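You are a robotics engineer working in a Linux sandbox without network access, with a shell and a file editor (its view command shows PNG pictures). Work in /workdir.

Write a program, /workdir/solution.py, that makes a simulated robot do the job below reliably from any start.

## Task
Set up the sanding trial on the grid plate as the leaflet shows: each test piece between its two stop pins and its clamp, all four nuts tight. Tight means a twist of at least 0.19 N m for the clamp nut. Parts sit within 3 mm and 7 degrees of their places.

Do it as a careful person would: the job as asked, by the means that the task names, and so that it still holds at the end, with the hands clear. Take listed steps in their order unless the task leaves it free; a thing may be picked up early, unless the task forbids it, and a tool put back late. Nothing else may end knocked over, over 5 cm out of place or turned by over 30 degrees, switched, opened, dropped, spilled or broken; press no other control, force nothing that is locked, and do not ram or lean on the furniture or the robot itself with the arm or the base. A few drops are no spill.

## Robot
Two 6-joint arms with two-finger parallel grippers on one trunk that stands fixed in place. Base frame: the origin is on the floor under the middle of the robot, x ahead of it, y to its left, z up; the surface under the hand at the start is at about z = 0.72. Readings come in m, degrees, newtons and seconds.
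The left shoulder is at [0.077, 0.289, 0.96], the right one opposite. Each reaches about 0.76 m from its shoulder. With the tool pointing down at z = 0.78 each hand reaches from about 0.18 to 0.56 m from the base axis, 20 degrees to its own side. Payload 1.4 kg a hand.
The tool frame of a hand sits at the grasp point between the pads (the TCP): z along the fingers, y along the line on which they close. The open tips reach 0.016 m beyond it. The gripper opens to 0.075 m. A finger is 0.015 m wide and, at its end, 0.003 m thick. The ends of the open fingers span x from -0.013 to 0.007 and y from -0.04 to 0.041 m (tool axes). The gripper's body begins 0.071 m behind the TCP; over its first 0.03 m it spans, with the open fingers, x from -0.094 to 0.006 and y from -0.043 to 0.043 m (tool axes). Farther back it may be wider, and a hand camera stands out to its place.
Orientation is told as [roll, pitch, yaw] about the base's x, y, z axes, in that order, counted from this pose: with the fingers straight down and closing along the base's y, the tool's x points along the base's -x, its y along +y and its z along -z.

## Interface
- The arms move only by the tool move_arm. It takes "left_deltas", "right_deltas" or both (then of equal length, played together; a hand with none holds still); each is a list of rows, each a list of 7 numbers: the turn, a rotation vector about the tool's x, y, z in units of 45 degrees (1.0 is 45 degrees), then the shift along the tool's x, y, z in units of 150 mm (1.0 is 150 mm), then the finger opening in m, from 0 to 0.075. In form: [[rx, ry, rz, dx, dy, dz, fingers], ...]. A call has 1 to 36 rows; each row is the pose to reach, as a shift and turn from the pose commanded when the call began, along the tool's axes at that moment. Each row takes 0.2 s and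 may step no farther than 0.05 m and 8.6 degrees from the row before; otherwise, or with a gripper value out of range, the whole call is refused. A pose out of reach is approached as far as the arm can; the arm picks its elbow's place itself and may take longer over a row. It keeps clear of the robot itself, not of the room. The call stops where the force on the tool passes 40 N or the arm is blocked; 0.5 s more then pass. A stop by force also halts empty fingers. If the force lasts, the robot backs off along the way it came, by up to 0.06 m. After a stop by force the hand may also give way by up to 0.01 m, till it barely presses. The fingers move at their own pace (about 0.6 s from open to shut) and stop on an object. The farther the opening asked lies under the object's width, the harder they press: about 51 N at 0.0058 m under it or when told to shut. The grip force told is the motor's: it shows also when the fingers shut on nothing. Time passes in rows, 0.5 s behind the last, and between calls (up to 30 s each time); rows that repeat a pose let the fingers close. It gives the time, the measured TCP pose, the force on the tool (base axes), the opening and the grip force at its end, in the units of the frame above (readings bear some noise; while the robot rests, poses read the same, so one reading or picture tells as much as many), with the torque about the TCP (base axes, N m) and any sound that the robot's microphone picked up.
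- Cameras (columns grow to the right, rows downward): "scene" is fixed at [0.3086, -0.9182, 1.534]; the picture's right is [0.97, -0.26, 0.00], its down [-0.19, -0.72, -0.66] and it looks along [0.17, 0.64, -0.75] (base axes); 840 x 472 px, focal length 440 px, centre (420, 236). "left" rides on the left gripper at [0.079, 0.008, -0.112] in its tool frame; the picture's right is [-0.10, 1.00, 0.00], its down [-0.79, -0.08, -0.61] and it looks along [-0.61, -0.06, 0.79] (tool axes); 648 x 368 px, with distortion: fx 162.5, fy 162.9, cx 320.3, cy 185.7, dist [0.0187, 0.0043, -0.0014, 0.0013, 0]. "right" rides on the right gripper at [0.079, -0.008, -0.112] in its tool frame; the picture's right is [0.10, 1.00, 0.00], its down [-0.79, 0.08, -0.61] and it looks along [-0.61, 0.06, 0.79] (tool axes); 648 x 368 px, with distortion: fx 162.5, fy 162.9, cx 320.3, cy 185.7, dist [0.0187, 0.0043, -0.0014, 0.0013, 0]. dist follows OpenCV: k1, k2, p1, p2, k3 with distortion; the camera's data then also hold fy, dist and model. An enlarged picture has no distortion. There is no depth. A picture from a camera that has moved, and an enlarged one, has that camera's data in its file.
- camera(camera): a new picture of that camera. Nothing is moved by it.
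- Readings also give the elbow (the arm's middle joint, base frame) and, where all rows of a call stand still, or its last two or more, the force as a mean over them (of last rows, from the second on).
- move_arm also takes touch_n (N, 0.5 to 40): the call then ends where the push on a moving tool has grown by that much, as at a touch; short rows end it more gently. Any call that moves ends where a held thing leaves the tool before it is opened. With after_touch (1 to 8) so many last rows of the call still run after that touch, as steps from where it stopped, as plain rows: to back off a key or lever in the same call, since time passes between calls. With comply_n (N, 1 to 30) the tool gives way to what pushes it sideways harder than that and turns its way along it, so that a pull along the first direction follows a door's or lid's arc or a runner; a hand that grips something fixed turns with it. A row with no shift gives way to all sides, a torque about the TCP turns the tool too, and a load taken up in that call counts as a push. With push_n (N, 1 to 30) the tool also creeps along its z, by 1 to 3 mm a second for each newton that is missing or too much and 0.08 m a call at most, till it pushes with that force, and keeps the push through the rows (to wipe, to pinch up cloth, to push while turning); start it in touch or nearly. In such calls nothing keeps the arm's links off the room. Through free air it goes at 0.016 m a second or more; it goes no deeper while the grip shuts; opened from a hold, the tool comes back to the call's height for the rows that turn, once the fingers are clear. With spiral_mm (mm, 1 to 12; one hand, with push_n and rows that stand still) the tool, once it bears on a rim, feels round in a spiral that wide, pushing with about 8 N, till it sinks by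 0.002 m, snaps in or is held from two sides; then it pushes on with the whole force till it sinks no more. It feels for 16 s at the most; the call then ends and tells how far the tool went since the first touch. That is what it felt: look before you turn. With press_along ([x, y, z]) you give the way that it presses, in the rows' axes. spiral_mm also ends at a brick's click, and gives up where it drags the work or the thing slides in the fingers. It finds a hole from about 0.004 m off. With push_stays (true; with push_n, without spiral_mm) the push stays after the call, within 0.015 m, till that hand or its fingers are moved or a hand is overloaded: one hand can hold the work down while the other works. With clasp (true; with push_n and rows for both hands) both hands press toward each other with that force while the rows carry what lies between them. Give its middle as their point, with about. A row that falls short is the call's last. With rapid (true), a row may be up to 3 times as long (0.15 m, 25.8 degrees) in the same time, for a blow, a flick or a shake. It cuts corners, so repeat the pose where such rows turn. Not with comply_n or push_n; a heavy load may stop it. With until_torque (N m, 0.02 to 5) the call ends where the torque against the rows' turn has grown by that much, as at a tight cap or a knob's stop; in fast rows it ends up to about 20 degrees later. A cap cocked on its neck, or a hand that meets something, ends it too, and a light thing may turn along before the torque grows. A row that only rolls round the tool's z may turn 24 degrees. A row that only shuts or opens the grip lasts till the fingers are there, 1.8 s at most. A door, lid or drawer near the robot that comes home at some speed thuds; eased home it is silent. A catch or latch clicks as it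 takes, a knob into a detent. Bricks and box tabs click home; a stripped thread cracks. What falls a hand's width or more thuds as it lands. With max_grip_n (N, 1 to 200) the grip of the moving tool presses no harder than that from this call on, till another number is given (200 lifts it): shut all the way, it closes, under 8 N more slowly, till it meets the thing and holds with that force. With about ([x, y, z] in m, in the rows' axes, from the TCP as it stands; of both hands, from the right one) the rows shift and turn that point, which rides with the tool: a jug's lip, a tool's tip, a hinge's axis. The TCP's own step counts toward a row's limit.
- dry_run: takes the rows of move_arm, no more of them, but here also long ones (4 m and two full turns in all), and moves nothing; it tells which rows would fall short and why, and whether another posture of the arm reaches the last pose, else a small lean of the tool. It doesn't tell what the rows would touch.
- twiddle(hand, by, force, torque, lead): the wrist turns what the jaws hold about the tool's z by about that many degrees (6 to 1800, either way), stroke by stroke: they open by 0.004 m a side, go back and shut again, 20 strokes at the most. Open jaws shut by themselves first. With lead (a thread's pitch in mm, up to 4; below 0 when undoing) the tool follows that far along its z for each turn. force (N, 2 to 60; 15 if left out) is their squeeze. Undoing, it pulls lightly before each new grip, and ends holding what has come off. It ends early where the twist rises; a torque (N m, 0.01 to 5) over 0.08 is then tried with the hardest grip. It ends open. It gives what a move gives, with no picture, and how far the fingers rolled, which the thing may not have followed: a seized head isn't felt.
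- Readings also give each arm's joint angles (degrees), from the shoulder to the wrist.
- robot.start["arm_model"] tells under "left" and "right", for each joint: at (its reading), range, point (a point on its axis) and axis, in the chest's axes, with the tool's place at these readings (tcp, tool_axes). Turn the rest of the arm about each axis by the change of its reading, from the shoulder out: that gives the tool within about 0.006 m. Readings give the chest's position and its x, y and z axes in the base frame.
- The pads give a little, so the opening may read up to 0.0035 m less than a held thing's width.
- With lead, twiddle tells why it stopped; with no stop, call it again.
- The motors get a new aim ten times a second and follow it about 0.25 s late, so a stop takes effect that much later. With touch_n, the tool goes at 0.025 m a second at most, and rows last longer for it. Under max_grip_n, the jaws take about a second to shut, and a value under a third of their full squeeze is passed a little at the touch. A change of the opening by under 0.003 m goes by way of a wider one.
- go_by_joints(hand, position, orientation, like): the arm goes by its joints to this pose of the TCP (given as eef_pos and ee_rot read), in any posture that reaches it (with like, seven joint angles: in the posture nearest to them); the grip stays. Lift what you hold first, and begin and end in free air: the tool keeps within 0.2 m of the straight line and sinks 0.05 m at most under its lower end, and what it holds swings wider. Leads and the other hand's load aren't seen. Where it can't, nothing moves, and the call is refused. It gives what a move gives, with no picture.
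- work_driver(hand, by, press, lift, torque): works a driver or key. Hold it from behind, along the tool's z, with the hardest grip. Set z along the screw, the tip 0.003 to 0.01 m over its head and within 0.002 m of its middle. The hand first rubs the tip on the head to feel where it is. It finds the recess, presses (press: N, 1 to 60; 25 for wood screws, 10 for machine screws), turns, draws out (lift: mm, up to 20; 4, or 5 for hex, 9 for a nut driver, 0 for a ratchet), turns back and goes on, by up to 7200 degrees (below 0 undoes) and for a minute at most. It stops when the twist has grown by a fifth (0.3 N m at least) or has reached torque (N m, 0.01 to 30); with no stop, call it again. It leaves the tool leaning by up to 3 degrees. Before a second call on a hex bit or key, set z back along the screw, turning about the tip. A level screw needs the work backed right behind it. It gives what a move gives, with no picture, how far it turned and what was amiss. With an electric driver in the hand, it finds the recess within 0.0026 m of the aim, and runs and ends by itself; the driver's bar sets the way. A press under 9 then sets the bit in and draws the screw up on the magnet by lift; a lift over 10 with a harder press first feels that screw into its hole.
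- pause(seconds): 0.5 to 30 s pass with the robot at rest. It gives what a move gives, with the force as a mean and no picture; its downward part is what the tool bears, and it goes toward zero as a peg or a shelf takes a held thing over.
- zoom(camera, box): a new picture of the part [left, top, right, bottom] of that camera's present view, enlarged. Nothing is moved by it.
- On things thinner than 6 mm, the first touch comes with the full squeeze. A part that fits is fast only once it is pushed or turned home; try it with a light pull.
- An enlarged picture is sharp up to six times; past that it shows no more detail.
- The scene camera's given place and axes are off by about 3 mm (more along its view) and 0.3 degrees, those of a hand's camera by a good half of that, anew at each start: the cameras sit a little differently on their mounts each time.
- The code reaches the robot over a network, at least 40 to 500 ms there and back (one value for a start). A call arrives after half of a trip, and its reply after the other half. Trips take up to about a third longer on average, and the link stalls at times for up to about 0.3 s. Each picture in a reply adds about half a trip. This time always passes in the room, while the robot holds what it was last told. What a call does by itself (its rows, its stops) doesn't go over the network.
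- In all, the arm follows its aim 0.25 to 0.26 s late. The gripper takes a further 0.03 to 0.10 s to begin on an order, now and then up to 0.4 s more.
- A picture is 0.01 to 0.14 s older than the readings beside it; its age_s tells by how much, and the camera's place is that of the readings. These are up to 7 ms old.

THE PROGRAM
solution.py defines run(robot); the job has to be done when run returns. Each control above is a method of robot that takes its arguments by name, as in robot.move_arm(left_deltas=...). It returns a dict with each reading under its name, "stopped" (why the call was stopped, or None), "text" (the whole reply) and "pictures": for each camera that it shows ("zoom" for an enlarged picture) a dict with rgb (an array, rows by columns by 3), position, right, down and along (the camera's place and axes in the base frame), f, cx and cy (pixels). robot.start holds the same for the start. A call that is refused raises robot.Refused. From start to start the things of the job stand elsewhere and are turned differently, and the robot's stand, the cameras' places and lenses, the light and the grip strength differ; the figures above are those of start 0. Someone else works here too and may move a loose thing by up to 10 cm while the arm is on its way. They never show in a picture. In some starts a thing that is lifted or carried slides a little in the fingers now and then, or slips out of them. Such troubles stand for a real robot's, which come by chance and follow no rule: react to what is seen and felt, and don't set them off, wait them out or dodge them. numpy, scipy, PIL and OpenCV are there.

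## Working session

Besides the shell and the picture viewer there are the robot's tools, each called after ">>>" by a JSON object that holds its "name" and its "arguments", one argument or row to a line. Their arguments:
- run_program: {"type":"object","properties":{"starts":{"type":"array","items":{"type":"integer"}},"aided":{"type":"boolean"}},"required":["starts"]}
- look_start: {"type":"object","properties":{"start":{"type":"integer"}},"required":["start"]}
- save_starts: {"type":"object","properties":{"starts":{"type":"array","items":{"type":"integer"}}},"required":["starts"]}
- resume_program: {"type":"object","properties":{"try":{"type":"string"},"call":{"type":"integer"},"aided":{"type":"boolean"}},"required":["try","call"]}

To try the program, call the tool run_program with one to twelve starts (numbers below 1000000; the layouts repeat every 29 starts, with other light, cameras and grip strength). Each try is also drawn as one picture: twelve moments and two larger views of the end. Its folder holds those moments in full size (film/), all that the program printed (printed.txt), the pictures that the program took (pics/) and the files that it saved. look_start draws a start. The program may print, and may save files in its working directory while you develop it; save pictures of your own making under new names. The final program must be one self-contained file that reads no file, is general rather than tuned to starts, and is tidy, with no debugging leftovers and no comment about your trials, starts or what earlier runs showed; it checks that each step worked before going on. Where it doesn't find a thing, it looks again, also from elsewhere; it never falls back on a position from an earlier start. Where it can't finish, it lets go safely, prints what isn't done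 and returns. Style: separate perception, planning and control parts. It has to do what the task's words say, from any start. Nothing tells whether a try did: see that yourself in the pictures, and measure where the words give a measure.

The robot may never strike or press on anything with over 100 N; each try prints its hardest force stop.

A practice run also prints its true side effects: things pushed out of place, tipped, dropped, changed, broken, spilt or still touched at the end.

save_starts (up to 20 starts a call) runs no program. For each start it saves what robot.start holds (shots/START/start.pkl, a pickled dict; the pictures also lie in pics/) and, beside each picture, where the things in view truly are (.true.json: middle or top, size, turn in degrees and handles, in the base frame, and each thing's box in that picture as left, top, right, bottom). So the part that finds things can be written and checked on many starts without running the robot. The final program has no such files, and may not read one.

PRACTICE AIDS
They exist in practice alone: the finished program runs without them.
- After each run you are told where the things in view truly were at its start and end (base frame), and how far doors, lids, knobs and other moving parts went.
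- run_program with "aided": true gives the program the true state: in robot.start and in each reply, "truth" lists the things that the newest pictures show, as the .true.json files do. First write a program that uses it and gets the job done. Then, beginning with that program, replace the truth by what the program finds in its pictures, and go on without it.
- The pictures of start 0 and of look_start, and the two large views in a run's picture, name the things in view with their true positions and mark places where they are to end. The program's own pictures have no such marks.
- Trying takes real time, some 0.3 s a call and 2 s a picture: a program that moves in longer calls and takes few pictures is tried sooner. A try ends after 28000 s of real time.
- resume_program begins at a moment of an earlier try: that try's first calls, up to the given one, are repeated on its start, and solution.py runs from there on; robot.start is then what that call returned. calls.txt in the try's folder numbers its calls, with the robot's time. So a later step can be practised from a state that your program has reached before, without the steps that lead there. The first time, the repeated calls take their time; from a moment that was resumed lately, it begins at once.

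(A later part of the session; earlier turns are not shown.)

```bash
cd /workdir; ls; wc -l src/*; cat build.sh; cat src/1_geometry.py src/2_parts.py
```

```text
build.sh
dev
pics
runs
shots
solution.py
src
src_bak_021
src_bak_027
src_bak_028
src_bak_031
src_bak_033
src_bak_035
src_bak_036
src_bak_038
src_bak_039
src_bak_041
start0
   111 src/1_geometry.py
   142 src/2_parts.py
   645 src/3_perception.py
   411 src/4_planning.py
   291 src/5_control.py
   534 src/6_job.py
  2134 total
#!/bin/bash
# build.sh [experiment] -> development build; build.sh resume RUN CALL; build.sh final -> the clean program
cd /workdir
if [ "$1" = final ]; then cat src/[1-9]_*.py | grep -v '^ *dbg(' | grep -v ': dbg(' > solution.py
elif [ "$1" = resume ]; then cat src/[1-9]_*.py ${4:+dev/$4.py} dev/recorder.py | sed "s|^RESUME = None|RESUME = ('$(ls -d /workdir/runs/$2*)', $3)|" > solution.py
elif [ -n "$1" ]; then cat src/[1-9]_*.py dev/$1.py dev/recorder.py > solution.py
else cat src/[1-9]_*.py dev/recorder.py > solution.py; fi
python3 -m py_compile solution.py && rm -rf __pycache__
"""Sets up the sanding trial on the grid plate.

All places are kept in the plate's frame: the origin is the middle hole of row 1, x runs
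from the studs to the holes, y to the left and z up from the plate's face. The joint
readings only tell roughly where a hand is, so each hand camera keeps measuring its own
pose against the plate, and every grasp and every fit is lined up by sight.
"""
import copy
import itertools
from dataclasses import dataclass, replace

import cv2
import numpy as np
from scipy.spatial.transform import Rotation

MM = 0.001
DEG = np.pi / 180


# ======================================================================================
# Geometry
# ======================================================================================

def rot(vector):
    return cv2.Rodrigues(np.asarray(vector, float))[0]


def rotvec(matrix):
    return Rotation.from_matrix(matrix[:3, :3]).as_rotvec()


def frame(position=(0, 0, 0), axes=np.eye(3)):
    pose = np.eye(4)
    pose[:3, :3], pose[:3, 3] = axes, position
    return pose


def level(x, y, z, yaw=0.0):
    return frame((x, y, z), rot((0, 0, yaw)))


def inv(pose):
    return frame(-pose[:3, :3].T @ pose[:3, 3], pose[:3, :3].T)


def apply(pose, points):
    return np.asarray(points, float) @ pose[:3, :3].T + pose[:3, 3]


def shifted(pose, x=0.0, y=0.0, z=0.0):
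    return frame((x, y, z)) @ pose


def slid(pose, eye, height):
    """A pose moved along the line of sight to a height."""
    ray = (pose - eye)[:3, 3]
    return shifted(pose, *ray * (height - pose[2, 3]) / ray[2])


def nudge(twist, pivot):
    """The motion that turns by twist[3:] about the pivot and then shifts by twist[:3]."""
    turn = rot(twist[3:6])
    return frame(pivot + twist[:3] - turn @ pivot, turn)


def twist_between(start, end, pivot):
    motion = end @ inv(start)
    return np.r_[apply(motion, pivot) - pivot, rotvec(motion)]


def twist_map(pose, pivot):
    """Turns small motions along and about a pose's own axes into twists about the pivot."""
    axes = pose[:3, :3]
    lever = np.cross(axes.T, pivot - pose[:3, 3]).T
    return np.block([[axes, lever], [np.zeros((3, 3)), axes]])


def distance(a, b):
    return np.linalg.norm(a[:2, 3] - b[:2, 3])


def yaw_of(pose):
    return np.arctan2(-pose[0, 1], pose[1, 1])


def lean_of(pose):
    return np.arccos(np.clip(pose[2, 2], -1, 1))


def wrap(angle, period=2 * np.pi):
    return (angle + period / 2) % period - period / 2


def tool_axes(yaw, tilt):
    """Fingers down with the camera behind them, tilted tips forward and turned by yaw."""
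    return rot((0, 0, yaw)) @ rot((0, -tilt, 0)) @ np.diag([-1.0, 1.0, -1.0])


def prism(outline, bottom, top):
    return np.array([(x, y, z) for z in (bottom, top) for x, y in outline]) * MM


def box(length, width, bottom, top):
    return prism([(i * length / 2, j * width / 2) for i in (-1, 1) for j in (-1, 1)], bottom, top)


def cylinder(diameter, bottom, top):
    turns = np.arange(32) * np.pi / 16
    return prism(np.c_[np.cos(turns), np.sin(turns)] * diameter / 2, bottom, top)


# ======================================================================================
# The parts, and where the leaflet puts them
# ======================================================================================

@dataclass(frozen=True, eq=False)
class Kind:
    """A sort of part: convex solids in its own frame, and how to tell it and to hold it."""
    name: str
    colour: str
    solids: tuple
    symmetry: float = 0.0      # smallest turn that leaves it looking the same; 0 if round
    holds: tuple = ()          # a point between the pads, the line on which they close and the width, in mm
    mass: float = 0.03
    faces: tuple = ()          # further outlines that show, each with the colour inside it
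    leans: tuple = (0,)        # the angles, in degrees, at which it can rest on a level
    top: np.ndarray = None     # the top of a glossy part, which may look unlike its sides

    @property
    def vivid(self):
        return self.colour not in ("black", "grey")

    @property
    def corners(self):
        return np.concatenate(self.solids)

    @property
    def size(self):
        return np.ptp(self.corners, axis=0)

    @property
    def middle(self):
        return self.corners.min(0) + self.size / 2

    def resting(self, axes=np.eye(3)):
        """Its pose when it touches a level, so turned, with its middle over the origin."""
        return frame((*-(axes @ self.middle)[:2], -(self.corners @ axes[2]).min()), axes)

    @property
    def rests(self):
        return [self.resting(rot((0, lean * DEG, 0))) for lean in self.leans]


@dataclass(eq=False)
class Thing:
    kind: Kind
    pose: np.ndarray
    score: float = 1.0         # how well it matched when it was last seen
    seated: bool = False       # whether its stem is out of sight in a hole
    askew: bool = False        # whether it has fallen so that it leans or lies on something

    @property
    def solids(self):
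        return [apply(self.pose, solid) for solid in self.kind.solids[:1 if self.seated else None]]

    @property
    def corners(self):
        return np.concatenate(self.solids)

    @property
    def middle(self):
        return apply(self.pose, self.kind.middle)

    @property
    def upright(self):
        return lean_of(self.pose) < 20 * DEG and not self.askew

    @property
    def needs_righting(self):
        """Whether it has to be laid flat first, since no exact hold on it can be had."""
        return self.askew and self.kind.symmetry > 0

    @property
    def symmetry(self):
        return self.kind.symmetry or (0.0 if abs(self.pose[2, 2]) > 0.94 else 2 * np.pi)

    def turned_from(self, pose):
        return wrap(yaw_of(self.pose) - yaw_of(pose), self.symmetry) if self.symmetry else 0.0


def test_piece(name, colour, length, mass):
    holds = [((0, 0, 13), (0, 1, 0), 50), ((0, 0, 13), (1, 0, 0), length)]
    bevelled = np.r_[box(length, 48.4, 0.8, 27.2), box(length - 1.6, 50, 0.8, 27.2), box(length - 1.6, 48.4, 0, 28)]
    return Kind(name + " test piece", colour, (bevelled,), np.pi, tuple(hold for hold in holds if hold[2] < 70), mass)


def round_holds(height, width):
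    return tuple(((0, 0, height), (np.cos(a), np.sin(a), 0), width) for a in np.arange(0, 180, 15) * DEG)


BEECH = test_piece("beech", "wood", 132, 0.13)
PRIMED = test_piece("primed", "grey", 100, 0.15)
BRASS = test_piece("brass", "yellow", 36, 0.42)
LACQUERED = test_piece("lacquered", "red", 68, 0.1)
PIN = Kind("stop pin", "black", (np.r_[cylinder(12.9, 0, 15.2), cylinder(11.4, 0, 16)],
                                 np.r_[cylinder(7.9, -10, 0), cylinder(4.5, -12, 0)]),
           holds=round_holds(9.5, 13), leans=(90, 0), top=cylinder(12.9, 15.2, 16))
CLAMP_OUTLINE = [(-14.9, -10.8), (23.8, -17.8), (32.6, -17.8), (32.6, 17.8), (23.8, 17.8), (-14.9, 10.8)]
CLAMP = Kind("clamp", "blue", (prism(CLAMP_OUTLINE, 0, 10),), 2 * np.pi,
             (((-7, 0, 6), (0, 1, 0), 27), ((3, 0, 6), (0, 1, 0), 31), ((26, 0, 6), (0, 1, 0), 36),
              ((9.5, 0, 6), (1, 0, 0), 49)), 0.06,
             ((prism(CLAMP_OUTLINE, 10, 10), "blue"), (cylinder(9, 9.4, 9.4), "not blue")))
NUT = Kind("nut", "black", (np.r_[cylinder(25, 4.8, 15), cylinder(23.5, 4.8, 15.6)], cylinder(16, 0, 4.8)),
           holds=round_holds(9.5, 25), leans=(0, 47, 90), top=cylinder(24.6, 14.8, 15.4))
RACK = Kind("pin rack", "wood", (box(80, 160, 0, 21),), np.pi)
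RACK_SEATS = [level(x * MM, y * MM, RACK.size[2]) for x in (-20, 20) for y in (60, 20, -20, -60)]

TABLE_HEIGHT = 0.72
TABLE = -16 * MM
PITCH = 32 * MM
PLATE_NEAR, PLATE_FAR, PLATE_SIDE = -110.2 * MM, 118.2 * MM, 184.4 * MM
PLATE = Kind("grid plate", "steel", (box(228.4, 368.8, -16, 0) + (4 * MM, 0, 0),))
HOLES = np.array([(row * PITCH, column * PITCH, -0.6 * MM) for row in range(4) for column in range(-5, 6)])
LETTERS = np.array([(-98.1, 116.3, 0), (-97.8, 21, 0), (-97.8, -74.6, 0), (-98.1, -171.4, 0)]) * MM
STUD = Kind("stud", "steel", (cylinder(8, 0, 20),))
STUD_X = -77.9 * MM

# Each station's letter, its middle line, the row of its pins and its test piece.
STATIONS = (("A", 4.5 * PITCH, 4, BEECH), ("B", 1.5 * PITCH, 3, PRIMED),
            ("C", -1.5 * PITCH, 1, BRASS), ("D", -4.5 * PITCH, 2, LACQUERED))
PIECES = tuple(piece for *_, piece in STATIONS)
STUD_FEET = np.array([(STUD_X, y, 0) for _, y, _, _ in STATIONS])


@dataclass(frozen=True, eq=False)
class Step:
    letter: str
    kind: Kind
    place: np.ndarray


def leaflet_steps():
    """All that is to be done, in the leaflet's order."""
    pins, pieces, clamps, nuts = [], [], [], []
    for letter, y, row, piece in STATIONS:
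        x = (row - 1) * PITCH
        pins += [Step(letter, PIN, level(x, y + side * PITCH / 2, 0)) for side in (1, -1)]
        pieces.append(Step(letter, piece, level(x - (PIN.size[0] + piece.size[0]) / 2, y, 0)))
        clamps.append(Step(letter, CLAMP, level(STUD_X, y, 0)))
        nuts.append(Step(letter, NUT, level(STUD_X, y, CLAMP.size[2])))
    return pins + pieces + clamps + nuts
```

```bash
cd /workdir; cat src/3_perception.py
```

```text
# ======================================================================================
# Perception
# ======================================================================================

# Weights on the logarithms of red, green and blue that make a colour stand out; any one of several may do.
CONTRAST = {
    "shade": [(-0.33, -0.34, -0.33)], "black": [(0.2, -1.3, 0.1), (0.1, 0, -1.1), (-0.9, 0, 0)],
    "blue": [(-1, 0, 1)], "not blue": [(1, 0, -1)], "red": [(1, -1, 0)], "yellow": [(0.5, 0.5, -1)],
    "wood": [(1, 0, -1)], "grey": [(1, -2, 1), (-0.4, -0.5, -0.4)], "steel": [(1.5, -1, 0.5)],
}
FINGER = np.array([(-55, -60, 21), (-13, -28, 7.3), (15.5, -6, 2.3)])     # z, front edge and thickness in mm
CELL = 10 * MM      # the mesh of the map of the table


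def finger_solids(opening):
    """Both fingers, each as two convex solids in the tool's frame."""
    solids = []
    for side in (-1, 1):
        cuts = [np.array([(x, side * (opening / 2 / MM + y), z) for x in (6, front) for y in (0, thick)]) * MM
                for z, front, thick in FINGER]
        solids += [np.r_[cuts[0], cuts[1]], np.r_[cuts[1], cuts[2]]]
    return solids


def colour_cast(rgb):
    """The gains that undo a camera's tint, taken from the green of the table."""
    pixels = cv2.GaussianBlur(rgb, (0, 0), 1.5).reshape(-1, 3).astype(np.float32) + 1
    green = pixels[(2 * pixels[:, 1] > 1.12 * (pixels[:, 0] + pixels[:, 2])) & (pixels[:, 1] > pixels[:, 0])
                   & (pixels[:, 1] > 50)]
    if len(green) < 1000:
        return np.ones(3, np.float32)
    return (np.array([0.79, 1.0, 0.87]) / np.median(green / green[:, 1:2], axis=0)).astype(np.float32)


class View:
    """One picture, with the pose of its camera and the part of it that the gripper hides."""

    def __init__(self, picture, gains):
        self.log = np.log(picture["rgb"].astype(np.float32) * gains + 6)
        self.focal = np.array([picture["f"], picture.get("fy", picture["f"])])
        self.centre = np.array([picture["cx"], picture["cy"]])
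        self.lens = picture.get("dist")
        left, _, right = np.linalg.svd(np.stack([picture[k] for k in ("right", "down", "along")], 1))
        self.pose = frame(picture["position"], left @ right)
        self.hidden = np.zeros(self.log.shape[:2], np.uint8)
        self._colours = None

    def pixels(self, points):
        seen = apply(inv(self.pose), points)
        depth = np.maximum(seen[..., 2], 1e-3)
        x, y = seen[..., 0] / depth, seen[..., 1] / depth
        if self.lens is not None:
            k1, k2, p1, p2, k3 = self.lens
            r2 = np.minimum(x * x + y * y, 12)
            gain = 1 + r2 * (k1 + r2 * (k2 + r2 * k3))
            x, y = (x * gain + 2 * p1 * x * y + p2 * (r2 + 2 * x * x),
                    y * gain + 2 * p2 * x * y + p1 * (r2 + 2 * y * y))
        return np.stack([x, y], -1) * self.focal + self.centre - 0.5

    def on_level(self, pixel, height):
        """Where the ray through a pixel meets a level, or None."""
        flat = (np.asarray(pixel, float) + 0.5 - self.centre) / self.focal
        if self.lens is not None:
            flat = cv2.undistortPoints(flat.reshape(1, 1, 2), np.eye(3), np.asarray(self.lens, float)).ravel()
        ray = self.pose[:3, :3] @ np.r_[flat, 1]
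        if ray[2] > -0.15 * np.linalg.norm(ray):
            return None
        return self.pose[:3, 3] + ray * (height - self.pose[2, 3]) / ray[2]

    def scale(self, point):
        """Pixels to a metre at a point."""
        return self.focal[0] / max(apply(inv(self.pose), point)[2], 0.02)

    def covers(self, pixels):
        return ((pixels >= 0) & (pixels <= np.array(self.hidden.shape[::-1]) - 1)).all(-1)

    def sample(self, pixels, colour):
        """A colour's contrasts at a grid of pixels; NaN where the picture shows nothing."""
        grid = np.clip(pixels, -1e4, 1e4).astype(np.float32)
        values = cv2.remap(self.log, grid, None, cv2.INTER_LINEAR) @ np.array(CONTRAST[colour], np.float32).T
        hidden = cv2.remap(self.hidden, grid, None, cv2.INTER_NEAREST)
        return np.where((self.covers(pixels) & (hidden == 0))[..., None], values, np.nan)

    def at(self, points, image):
        """An image's values where a grid of points shows in this picture, and zero where it does not."""
        pixels = np.clip(self.pixels(points), -1e4, 1e4).astype(np.float32)
        return cv2.remap(np.float32(image * (self.hidden == 0)), pixels, None, cv2.INTER_LINEAR)

    def silhouette(self, solids, origin=(0, 0), shape=None):
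        mask = np.zeros(self.hidden.shape if shape is None else shape, np.uint8)
        for solid in solids:
            corners = np.clip(self.pixels(solid) - origin, -5000, 5000)
            cv2.fillConvexPoly(mask, cv2.convexHull(np.round(corners * 16).astype(np.int32)), 1, shift=4)
        return mask

    def hide(self, solids, margin=1.0 * MM):
        width = 2 * int(np.ceil(margin * self.focal[0] / 0.14)) + 1
        self.hidden |= cv2.dilate(self.silhouette(solids), np.ones((width, width), np.uint8))

    def without(self, things):
        """The same picture with these things hidden too."""
        self.colours()
        view = copy.copy(self)
        view.hidden = self.hidden.copy()
        view.hide([solid for thing in things for solid in thing.solids
                   if apply(inv(self.pose), solid)[:, 2].min() > 0.01])
        return view

    def colours(self):
        """A mask of each colour that the job's things have, and of the table's green."""
        if self._colours is None:
            log = cv2.GaussianBlur(self.log, (0, 0), 0.7)
            red, blue, light = log[..., 0] - log[..., 1], log[..., 2] - log[..., 1], log.mean(-1)
            green = (red + blue < -0.19) & (red < -0.07)
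            usual = np.median(light[(self.hidden == 0) & (light > np.percentile(light, 30))])
            yellow = (cv2.dilate(np.uint8((blue < -0.75) & (red < 0.55)), np.ones((5, 5))) > 0) & (blue < -0.5)
            vivid = {"blue": blue - red > 0.38, "red": (red > 0.55) & (blue > -0.4), "yellow": yellow,
                     "wood": (red > 0.1) & (blue < -0.22) & ~yellow}
            plain = ~np.any(list(vivid.values()), axis=0)
            black = (light < usual - 0.72) | (~green & plain & (light < usual - 0.5))
            self._colours = dict(vivid, green=green, black=black & ~vivid["blue"] & ~vivid["red"],
                                 grey=plain & ~green)
        return self._colours


@dataclass
class Marks:
    """Model points, and how far each was seen from its place along a direction in the picture."""
    points: np.ndarray
    pixels: np.ndarray
    normals: np.ndarray
    noise: np.ndarray
    is_edge: np.ndarray
    sought: int = 0

    @staticmethod
    def join(parts):
        names = ("points", "pixels", "normals", "noise", "is_edge")
        return Marks(*(np.concatenate([getattr(p, n) for p in parts]) for n in names), sum(p.sought for p in parts))


def peak_offset(before, peak, after):
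    """Where a parabola through three neighbouring values has its top, counted from the middle one."""
    return 0.5 * (before - after) / (before - 2 * peak + after - 1e-9)


def edge_marks(view, points, normals, colour, reach):
    """Looks along each outward normal for the place where the colour's contrast falls off."""
    if not len(points):
        return Marks(np.zeros((0, 3)), np.zeros((0, 2)), np.zeros((0, 2)), np.zeros(0), np.zeros(0))
    reach = int(np.ceil(reach))
    start = view.pixels(points)
    steps = np.arange(-reach - 2, reach + 3)
    line = start[:, None] + steps[:, None] * normals[:, None]
    along = normals[:, None, ::-1] * (1, -1)
    profile = np.mean([view.sample(line + side * along, colour) for side in (-1, 0, 1)], axis=0)
    drop = (profile[:, :-4] + 2 * profile[:, 1:-3] - 2 * profile[:, 3:-1] - profile[:, 4:]).max(-1) / 3
    visible = np.isfinite(drop[:, reach - 1:reach + 2]).all(1)
    liking = np.nan_to_num(drop, nan=-9) * (1 - 0.4 * (steps[2:-2] / reach) ** 2)
    best = np.clip(liking.argmax(1), 1, 2 * reach - 1)
    before, peak, after = (drop[np.arange(len(points)), best + k] for k in (-1, 0, 1))
    good = visible & (peak > 0.1) & (peak >= before) & (peak >= after)
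    offset = best - reach + peak_offset(before, peak, after)
    count = good.sum()
    noise = (0.45 + 0.06 * reach) * np.sqrt(max(1, count / 80))
    return Marks(points[good], (start + offset[:, None] * normals)[good], normals[good],
                 np.full(count, noise), np.ones(count), visible.sum())


def outline_marks(view, solids, colour, reach):
    """Edge marks along the joint silhouette of convex solids."""
    hulls = []
    for solid in solids:
        pixels = view.pixels(solid)
        hulls.append(cv2.convexHull(pixels.astype(np.float32), returnPoints=False).ravel())
    points, normals = [np.zeros((0, 3))], [np.zeros((0, 2))]
    for solid, hull in zip(solids, hulls):
        corners = np.r_[solid[hull], solid[hull[:1]]]
        lengths = np.linalg.norm(np.diff(view.pixels(corners), axis=0), axis=1) + 1e-9
        ends = np.cumsum(lengths)
        places = np.linspace(0, ends[-1], int(np.clip(ends[-1] / 3, 16, 160)), endpoint=False)
        side = np.searchsorted(ends, places, side="right")
        run = corners[side + 1] - corners[side]
        found = corners[side + 1] - run * ((ends[side] - places) / lengths[side])[:, None]
        pixels = view.pixels(found)
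        tangent = view.pixels(found + 0.01 * run) - pixels
        outward = tangent[:, ::-1] * (1, -1) / (np.linalg.norm(tangent, axis=1)[:, None] + 1e-12)
        free = np.ones(len(found), bool)
        for other, other_hull in zip(solids, hulls):
            if other is not solid:
                contour = view.pixels(other[other_hull]).astype(np.float32)
                free &= [cv2.pointPolygonTest(contour, tuple(p), False) < 0 for p in pixels + 2 * outward]
        points.append(found[free])
        normals.append(outward[free])
    return edge_marks(view, np.concatenate(points), np.concatenate(normals), colour, reach)


def spot_marks(view, points, seen, blur):
    """Marks for points that were found again in both directions."""
    points, seen = np.reshape(points, (-1, 3)), np.reshape(seen, (-1, 3))
    noise = np.array([np.hypot(0.25, blur * view.scale(p)) for p in points])
    return Marks(np.tile(points, (2, 1)), np.tile(view.pixels(seen), (2, 1)), np.repeat(np.eye(2), len(points), 0),
                 np.tile(noise, 2), np.zeros(2 * len(points)))


def flat_patch(view, pose, centre, half, step):
    """The brightness of a square of the plate's face, as if seen from straight above."""
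    line = np.arange(-half, half + 1) * step
    grid = np.stack([*np.meshgrid(line, line, indexing="ij"), np.zeros((len(line),) * 2)], -1)
    return np.exp(-view.sample(view.pixels(apply(pose, centre + grid)), "shade")[..., 0]), grid


def hole_marks(view, pose, reach):
    step, half = 0.5 * MM, 14
    slack = int(np.ceil(reach / step))
    line = np.arange(-half, half + 1) * step
    template = np.clip((np.hypot(*np.meshgrid(line, line)) - 3.7 * MM) / MM, 0, 1).astype(np.float32)
    holes, seen = [], []
    for hole in HOLES[view.covers(view.pixels(apply(pose, HOLES)))]:
        patch, _ = flat_patch(view, pose, hole, half + slack, step)
        if np.isnan(patch[slack:-slack, slack:-slack]).any():
            continue
        face = np.nanmedian(patch)
        match = cv2.matchTemplate(np.fmin(patch, face).astype(np.float32), template, cv2.TM_CCOEFF_NORMED)
        i, j = np.unravel_index(match.argmax(), match.shape)
        if match[i, j] > 0.62 and 0 < i < 2 * slack and 0 < j < 2 * slack:
            peak = peak_offset(*match[i - 1:i + 2, j]), peak_offset(*match[i, j - 1:j + 2])
            holes.append(hole)
            seen.append(hole + np.array([i + peak[0] - slack, j + peak[1] - slack, 0]) * step)
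    return spot_marks(view, apply(pose, np.reshape(holes, (-1, 3))), apply(pose, np.reshape(seen, (-1, 3))),
                      0.15 * MM + 0.03 * reach)


def letter_marks(view, pose):
    letters, seen = [], []
    for letter in LETTERS:
        patch, grid = flat_patch(view, pose, letter, 24, 0.4 * MM)
        if np.isfinite(patch).all():
            ink = np.clip((0.8 - patch / np.median(patch)) / 0.3, 0, 1)
            if 80 < ink.sum() < 700 and ink.sum() - ink[2:-2, 2:-2].sum() < 2:
                letters.append(letter)
                seen.append(letter + np.average(grid.reshape(-1, 3), axis=0, weights=ink.ravel()))
    return spot_marks(view, apply(pose, np.reshape(letters, (-1, 3))), apply(pose, np.reshape(seen, (-1, 3))),
                      0.4 * MM)


def rim_marks(view, pose, reach):
    """Edge marks along the four edges of the plate's face."""
    corners = apply(pose, [(PLATE_NEAR, -PLATE_SIDE, 0), (PLATE_FAR, -PLATE_SIDE, 0),
                           (PLATE_FAR, PLATE_SIDE, 0), (PLATE_NEAR, PLATE_SIDE, 0)])
    runs = np.repeat(np.roll(corners, -1, 0) - corners, 40, 0)
    points = np.repeat(corners, 40, 0) + runs * np.tile(np.linspace(0.03, 0.97, 40), 4)[:, None]
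    tangent = view.pixels(points + 0.002 * runs) - view.pixels(points)
    normals = tangent[:, ::-1] * (-1, 1) / (np.linalg.norm(tangent, axis=1)[:, None] + 1e-12)
    marks = edge_marks(view, points, normals, "steel", max(2, reach * view.scale(pose[:3, 3])))
    marks.noise *= 2
    return marks


@dataclass
class Fit:
    """How a model has to be moved, about a pivot, to match a picture."""
    twist: np.ndarray
    spread: np.ndarray
    edges: float        # share of the visible outline that matches
    spots: int          # holes and letters that match


def fit_model(view, measure, reaches, prior, pivot):
    """Moves a model until the marks from measure(motion, reach) agree with it, within a prior spread."""
    weight = np.zeros((7, 7))
    weight[:6, :6], weight[6, 6] = np.linalg.inv(prior), 1 / 0.4 ** 2
    state = np.zeros(7)             # the twist, and how much wider than life the edges look
    for reach in reaches:
        motion = nudge(state, pivot)
        marks = measure(motion, reach)
        points = apply(inv(motion), marks.points)

        def misses(x):
            gaps = ((view.pixels(apply(nudge(x, pivot), points)) - marks.pixels) * marks.normals).sum(1)
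            return gaps + x[6] * marks.is_edge

        for tolerance in (8, 4, 2, 1.5, 1.5):
            miss = misses(state)
            slopes = np.stack([(misses(state + 1e-5 * e) - miss) / 1e-5 for e in np.eye(7)], 1)
            trust = 1 / (marks.noise ** 2 + (miss / tolerance) ** 2) / (1 + (miss / (3 * tolerance * marks.noise)) ** 2)
            information = slopes.T @ (slopes * trust[:, None]) + weight
            state = state - np.linalg.solve(information, slopes.T @ (trust * miss) + weight @ state)
    allowed = np.where(marks.is_edge, 0.3 * MM * view.scale(pivot), 2 * marks.noise)
    close = np.abs(misses(state)) < np.clip(allowed, 1.5, np.where(marks.is_edge, 2.2, np.inf))
    return Fit(state[:6], np.linalg.inv(information)[:6, :6],
< truncated lines 292-384 >
...dle = np.concatenate(solids).mean(0)
    count, _, stats, centres = cv2.connectedComponentsWithStats(mask)
    found = []
    for blob in range(1, count):
        spot = landing(view, centres[blob], middle[2]) if stats[blob, 4] >= 12 else None
        if spot is None or np.linalg.norm(spot[:2]) > 0.8:
            continue
        here = []
        for yaw in np.arange(0, max(kind.symmetry, 1e-3), 7.5 * DEG):
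            pose = level(*spot, yaw) @ frame(-middle)
            placed = [apply(pose, solid) for solid in solids]
            pixels = view.pixels(np.concatenate(placed))
            area = cv2.contourArea(cv2.convexHull(pixels.astype(np.float32)))
            if not 0.4 < stats[blob, 4] / max(area, 1) < 4.5 or area > 60000:
                continue
            border = int(max(2, 0.1 * np.sqrt(area)))
            origin = np.floor(pixels.min(0)) - border
            shape = (np.ceil(pixels.max(0)) + border - origin + 1).astype(int)
            inner = view.silhouette(placed, origin, shape[::-1])
            ring = cv2.dilate(inner, np.ones((2 * border + 1,) * 2, np.uint8)) - inner
            template = (0.6 * inner / inner.sum() - 0.4 * ring / ring.sum()).astype(np.float32)
            play = (np.maximum(stats[blob, 2:4] - shape, 0) // 2 + 3 * border).astype(int)
            window = cv2.warpAffine(votes, np.c_[np.eye(2), play - origin], tuple(shape + 2 * play),
                                    flags=cv2.INTER_NEAREST)
            match = cv2.matchTemplate(window, template, cv2.TM_CCORR)
            for i, j in np.argwhere((match > 0.55) & (match == cv2.dilate(match, np.ones((9, 9))))):
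                moved = view.on_level(centres[blob] + (j, i) - play, spot[2])
                if moved is not None:
                    here.append(Thing(kind, shifted(pose, *(moved - spot)) @ rest, float(match[i, j])))
        found += here
    return distinct(found)


def same_place(a, b):
    return np.linalg.norm((a.middle - b.middle)[:2]) < 0.65 * a.kind.size[:2].min()


def distinct(things):
    """The best of the things that stand in the same place."""
    kept = []
    for thing in sorted(things, key=lambda t: -t.score):
        if not any(same_place(thing, other) for other in kept):
            kept.append(thing)
    return kept


def colour_share(view, thing):
    """How much of a thing's silhouette has its colour; None if the picture shows too little of it."""
    blends_in = thing.kind.colour == "grey" and surface_at(thing.corners).max() > TABLE
    if blends_in or not view.covers(view.pixels(thing.corners)).all():
        return None
    inside = view.silhouette(thing.solids[:1]) > 0
    shown = inside & (view.hidden == 0)
    if shown.sum() < max(20, 0.6 * inside.sum()):
        return None
    return colour_mask(view, thing.kind)[shown].mean()


def steepness(view, thing):
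    """The sine of the angle at which a picture looks down on a thing's top."""
    sight = view.pose[:3, 3] - thing.middle
    return thing.pose[:3, 2] @ sight / np.linalg.norm(sight)


def refine(view, thing, spread, reach, axes=np.eye(3)):
    """A thing fitted to its outline in a picture; spread holds its doubt in mm and degrees along the axes.

    Seen steeply, a nut's sides may mirror what lies around, so its top alone is tried too.
    """
    turn = np.kron(np.eye(2), axes)
    prior = turn @ np.diag((np.array(spread) * np.repeat([MM, DEG], 3)) ** 2) @ turn.T
    outlines = [thing.solids] + [thing.solids[:1]] * (thing.kind is PIN and not thing.seated)
    faces = [([apply(thing.pose, face)], colour) for face, colour in thing.kind.faces if steepness(view, thing) > 0.25]
    fit = fit_solids(view, [(solids, thing.kind.colour) for solids in outlines] + faces, reach, prior, thing.middle)
    if thing.kind is NUT and steepness(view, thing) > 0.7 and fit.edges < 0.7:
        top = fit_solids(view, [([apply(thing.pose, NUT.top)], NUT.colour)], reach, prior, thing.middle)
        fit = top if top.edges > fit.edges + 0.15 else fit
    return replace(thing, pose=nudge(fit.twist, thing.middle) @ thing.pose, score=fit.edges)


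def refine_resting(view, thing, reach, height_doubt=1.0):
    lean, turn = 2 if thing.askew else 0.1, 8 if thing.symmetry else 0.01
    return refine(view, thing, (reach / MM, reach / MM, height_doubt, lean, lean, turn), reach)


class Search:
    """Looks in several pictures at once for a thing that may lie anyhow."""
    COMPASS = np.array([np.cos(np.arange(24) * 15 * DEG), np.sin(np.arange(24) * 15 * DEG)])

    def __init__(self, views, kind, known):
        self.kind, self.corners = kind, kind.corners[::1 + len(kind.corners) // 90]
        self.random = np.random.default_rng(0)
        alike = [thing for thing in known if thing.kind.colour == kind.colour or not (thing.kind.vivid or kind.vivid)]
        self.views = []
        for view in views:
            mask = view.colours()["grey"] if kind.colour == "grey" else colour_mask(view, kind)
            if kind.vivid:
                tinged = cv2.GaussianBlur(view.log, (0, 0), 0.7) @ CONTRAST[kind.colour][0] > 0.35
                mask = mask | (tinged & (view.without(known).hidden == 0))
            self.views.append((view.without(alike), np.float32(mask)))

    def _corners_at(self, poses):
        return self.corners @ poses[:, :3, :3].swapaxes(1, 2) + poses[:, None, :3, 3]

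    def scores(self, poses, gap=2.0):
        """How much of the outline at each pose has the thing's colour a gap of pixels inside, and another outside."""
        matched, shown = 0.0, 0.3
        for view, mask in self.views:
            pixels = view.pixels(self._corners_at(poses))
            hull = np.take_along_axis(pixels, (pixels @ self.COMPASS).argmax(1)[..., None], 1)
            runs = np.repeat(np.roll(hull, -1, 1) - hull, 4, 1)
            lengths = np.linalg.norm(runs, axis=-1) + 1e-9
            points = np.repeat(hull, 4, 1) + runs * np.tile([0.1, 0.37, 0.63, 0.9], 24)[:, None]
            outward = gap * runs[..., ::-1] * (1, -1) / lengths[..., None]
            inner, outer = (np.float32(np.clip(points + side * outward, -1e4, 1e4)) for side in (-1, 1))
            drop = (view.sample(inner, self.kind.colour) - view.sample(outer, self.kind.colour)).max(-1)
            inside, outside = (cv2.remap(mask, grid, None, cv2.INTER_LINEAR) for grid in (inner, outer))
            edge = np.clip(np.nan_to_num(drop) / 0.3, 0, 1) * (1 - 0.7 * outside * self.kind.vivid)
            weights = np.isfinite(drop) * lengths / lengths.sum(1, keepdims=True)
            matched, shown = matched + (weights * inside * (0.25 + 0.75 * edge)).sum(1), shown + weights.sum(1)
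        return matched / shown * (poses[:, 2, 2] > -0.1)

    def _shaken(self, poses, size, askew):
        """The poses moved at random, and then set on the table or the plate or, if askew, kept from sinking in."""
        twists = self.random.normal(size=(len(poses), 6)) * self.random.uniform(0, size, (len(poses), 1))
        twists *= (1, 1, askew, askew, askew, 1)
        turns = Rotation.from_rotvec(3 * twists[:, 3:] / self.kind.size.max()).as_matrix()
        middles = poses[:, :3, :3] @ self.kind.middle + poses[:, :3, 3] + twists[:, :3]
        poses = poses.copy()
        poses[:, :3, :3] = turns @ poses[:, :3, :3]
        poses[:, :3, 3] = middles - poses[:, :3, :3] @ self.kind.middle
        corners = self._corners_at(poses)
        sunk = ((surface_at(corners) if askew else surface_at(middles[:, None])) - corners[..., 2]).max(1)
        poses[:, 2, 3] += np.maximum(sunk - 2 * MM, 0) if askew else sunk
        return poses

    def _climb(self, poses, askew):
        poses = self._shaken(poses, 5 * MM, askew)
        scores = self.scores(poses)
        for count, size in zip(np.geomspace(200, 4, 40).astype(int), np.geomspace(12 * MM, 1.5 * MM, 40)):
            poses = poses[np.argsort(-scores)[:count]]
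            young = self._shaken(np.repeat(poses, 1000 // count, 0), size, askew)
            family = np.concatenate([poses[:, None], young.reshape(count, -1, 4, 4)], 1)
            merits = self.scores(family.reshape(-1, 4, 4), np.clip(size / (3 * MM), 1, 2.5)).reshape(count, -1)
            poses, scores = family[np.arange(count), merits.argmax(1)], merits.max(1)
        best = poses[scores.argmax()]
        return Thing(self.kind, best, float(self.scores(best[None])[0]), askew=askew)

    def over(self, spots):
        """The likeliest thing near these spots that rests on a level, and the likeliest that lies askew."""
        points = spots[:, None] + np.array([0, 0, 0.015]) * np.arange(0.5, 4)[:, None]
        coloured = np.sum([view.at(points, mask) for view, mask in self.views], 0)
        points = points[coloured > max(0.5, 0.6 * coloured.max())]
        if not len(points):
            return []
        starts = np.tile(np.eye(4), (2, 8000, 1, 1))
        yaws = Rotation.from_rotvec(self.random.uniform(0, 2 * np.pi, (8000, 1)) * (0, 0, 1)).as_matrix()
        starts[..., :3, :3] = yaws @ self.random.choice(self.kind.rests, 8000)[:, :3, :3]
        starts[1, ::2, :3, :3] = Rotation.random(4000, self.random).as_matrix()
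        starts[..., :3, 3] = self.random.choice(points, 8000) - starts[..., :3, :3] @ self.kind.middle
        return [self._climb(starts[0], False), self._climb(starts[1], True)]


class Bench:
    """What is known to lie where."""

    def __init__(self):
        self.plate = Thing(PLATE, np.eye(4))
        self.studs = [Thing(STUD, frame(foot)) for foot in STUD_FEET]
        self.placed, self.loose = [], []
        self.spots = np.stack(np.meshgrid(np.arange(-0.3, 0.4, CELL), np.arange(-0.6, 0.6, CELL), TABLE), -1)[:, :, 0]
        self.bare = np.zeros(self.spots.shape[:2], bool)  # the spots where the table itself has been seen
        self.covered = self.bare.copy()                   # those where something else has been seen

    def of_kind(self, kind):
        return [thing for thing in self.loose if thing.kind is kind]

    def around(self, thing=None):
        return [other for other in [self.plate] + self.studs + self.placed + self.loose if other is not thing]

    def leaflet_height(self, points):
        """How high the leaflet is at these points: it is what rises, leaning back, behind the plate."""
        board = np.uint8(self.covered & ~self.bare & (self.spots[..., 0] > PLATE_FAR + 0.03))
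        heights = TABLE + 1.7 * CELL * np.cumsum(cv2.morphologyEx(board, cv2.MORPH_OPEN, np.ones((21, 5))), axis=1)
        column, row = np.moveaxis(np.round((points - self.spots[0, 0])[..., :2] / CELL).astype(int), -1, 0)
        return heights[np.clip(row, 0, heights.shape[0] - 1), np.clip(column, 0, heights.shape[1] - 1)]

    def on_table(self, thing):
        """Whether a thing lies on the plate or amid bare table, unlike a drawing on the leaflet."""
        near = np.linalg.norm((self.spots - thing.middle)[..., :2], axis=-1) < thing.kind.size.max() / 2 + 0.06
        return surface_at(thing.middle) > TABLE or self.bare[near].sum() > 0.15 * near.sum()

    def clear_view(self, view, thing):
        """The view without the things that may cover a thing or run together with it."""
        eye = view.pose[:3, 3]

        def disturbs(other):
            if other.kind is RACK or other.kind is thing.kind and same_place(thing, other):
                return False
            nearer = np.linalg.norm(other.middle - eye) < np.linalg.norm(thing.middle - eye)
            return other.corners[:, 2].max() > thing.middle[2] and (nearer or other.kind.colour == thing.kind.colour)

        return view.without(filter(disturbs, self.studs + self.placed + self.loose))

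    def notice(self, view, kinds):
        """Brings the list of loose things up to date with a wide picture."""
        eye = view.pose[:3, 3]
        sight = 0.12 + 0.9 * (eye[2] - TABLE)

        def near(thing):
            return distance(view.pose, thing.pose) < sight

        votes = view.at(self.spots, np.where(view.colours()["green"], 1, -1))
        ranges = np.linalg.norm((self.spots - eye)[..., :2], axis=-1)
        self.bare |= (votes > 0.5) & (ranges < 1.3 * sight)
        self.covered |= (votes < -0.5) & (ranges < 1.6 * sight)
        for thing in [t for t in self.loose if near(t)]:
            share = colour_share(self.clear_view(view, thing), thing)
            if share is not None and share < 0.35:
                self.loose.remove(thing)
        for kind in kinds:
            for thing in filter(near, self._sightings(view, kind)):
                is_placed = any(other.kind is kind and same_place(thing, other) for other in self.placed)
                if is_placed or not self.on_table(thing):
                    continue
                thing = refine_resting(self.clear_view(view, thing), thing, 5 * MM, 0.3)
                if thing.score > (0.6 if kind.vivid else 0.72):
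                    self._enter(thing)

    def search(self, views, kind, point, radius):
        """A thing of a kind that is not yet known, however it lies near a point, or None."""
        near = np.linalg.norm((self.spots - point)[..., :2], axis=-1) < radius
        open_ground = cv2.dilate(np.uint8(self.bare), np.ones((7, 7))) | (surface_at(self.spots) > TABLE)
        found = Search(views, kind, self.studs + self.placed + self.loose).over(self.spots[near & (open_ground > 0)])
        dbg("   search", kind.name, *[x for t in found for x in (np.round(t.middle / MM), round(lean_of(t.pose) / DEG), round(t.score, 2))])
        least = (0.63 if kind.vivid else 0.7) * len(views) / (len(views) + 0.3)
        found = [thing for thing in found if thing.score > least and self.on_table(thing)]
        return max(found, key=lambda thing: thing.score - 0.06 * thing.askew, default=None)

    def _sightings(self, view, kind):
        if kind is not PIN:
            return find_things(view.without(self.placed), kind)
        seated = [Thing(PIN, rack.pose @ seat, seated=True) for rack in self.of_kind(RACK) for seat in RACK_SEATS]
        return [pin for pin in seated if (colour_share(view, pin) or 0) > 0.7]

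    def _enter(self, thing):
        """Updates the known thing in that place, or lets the sighting take the place of weaker ones."""
        rivals = [other for other in self.loose if (same_place(thing, other) or same_place(other, thing))
                  and {thing.kind, other.kind} != {PIN, RACK}]
        known = [other for other in rivals if other.kind is thing.kind]
        if not all(other.upright for other in rivals):
            return
        if known:
            old = known[0]
            spare = yaw_of(thing.pose) - yaw_of(old.pose) - thing.turned_from(old.pose)
            old.pose = nudge(np.r_[np.zeros(5), -spare], thing.middle) @ thing.pose
            old.score, old.seated = thing.score, thing.seated
        elif all((other.kind.vivid, other.score) < (thing.kind.vivid, thing.score) for other in rivals):
            self.loose = [other for other in self.loose if other not in rivals]
            self.loose.append(thing)
```

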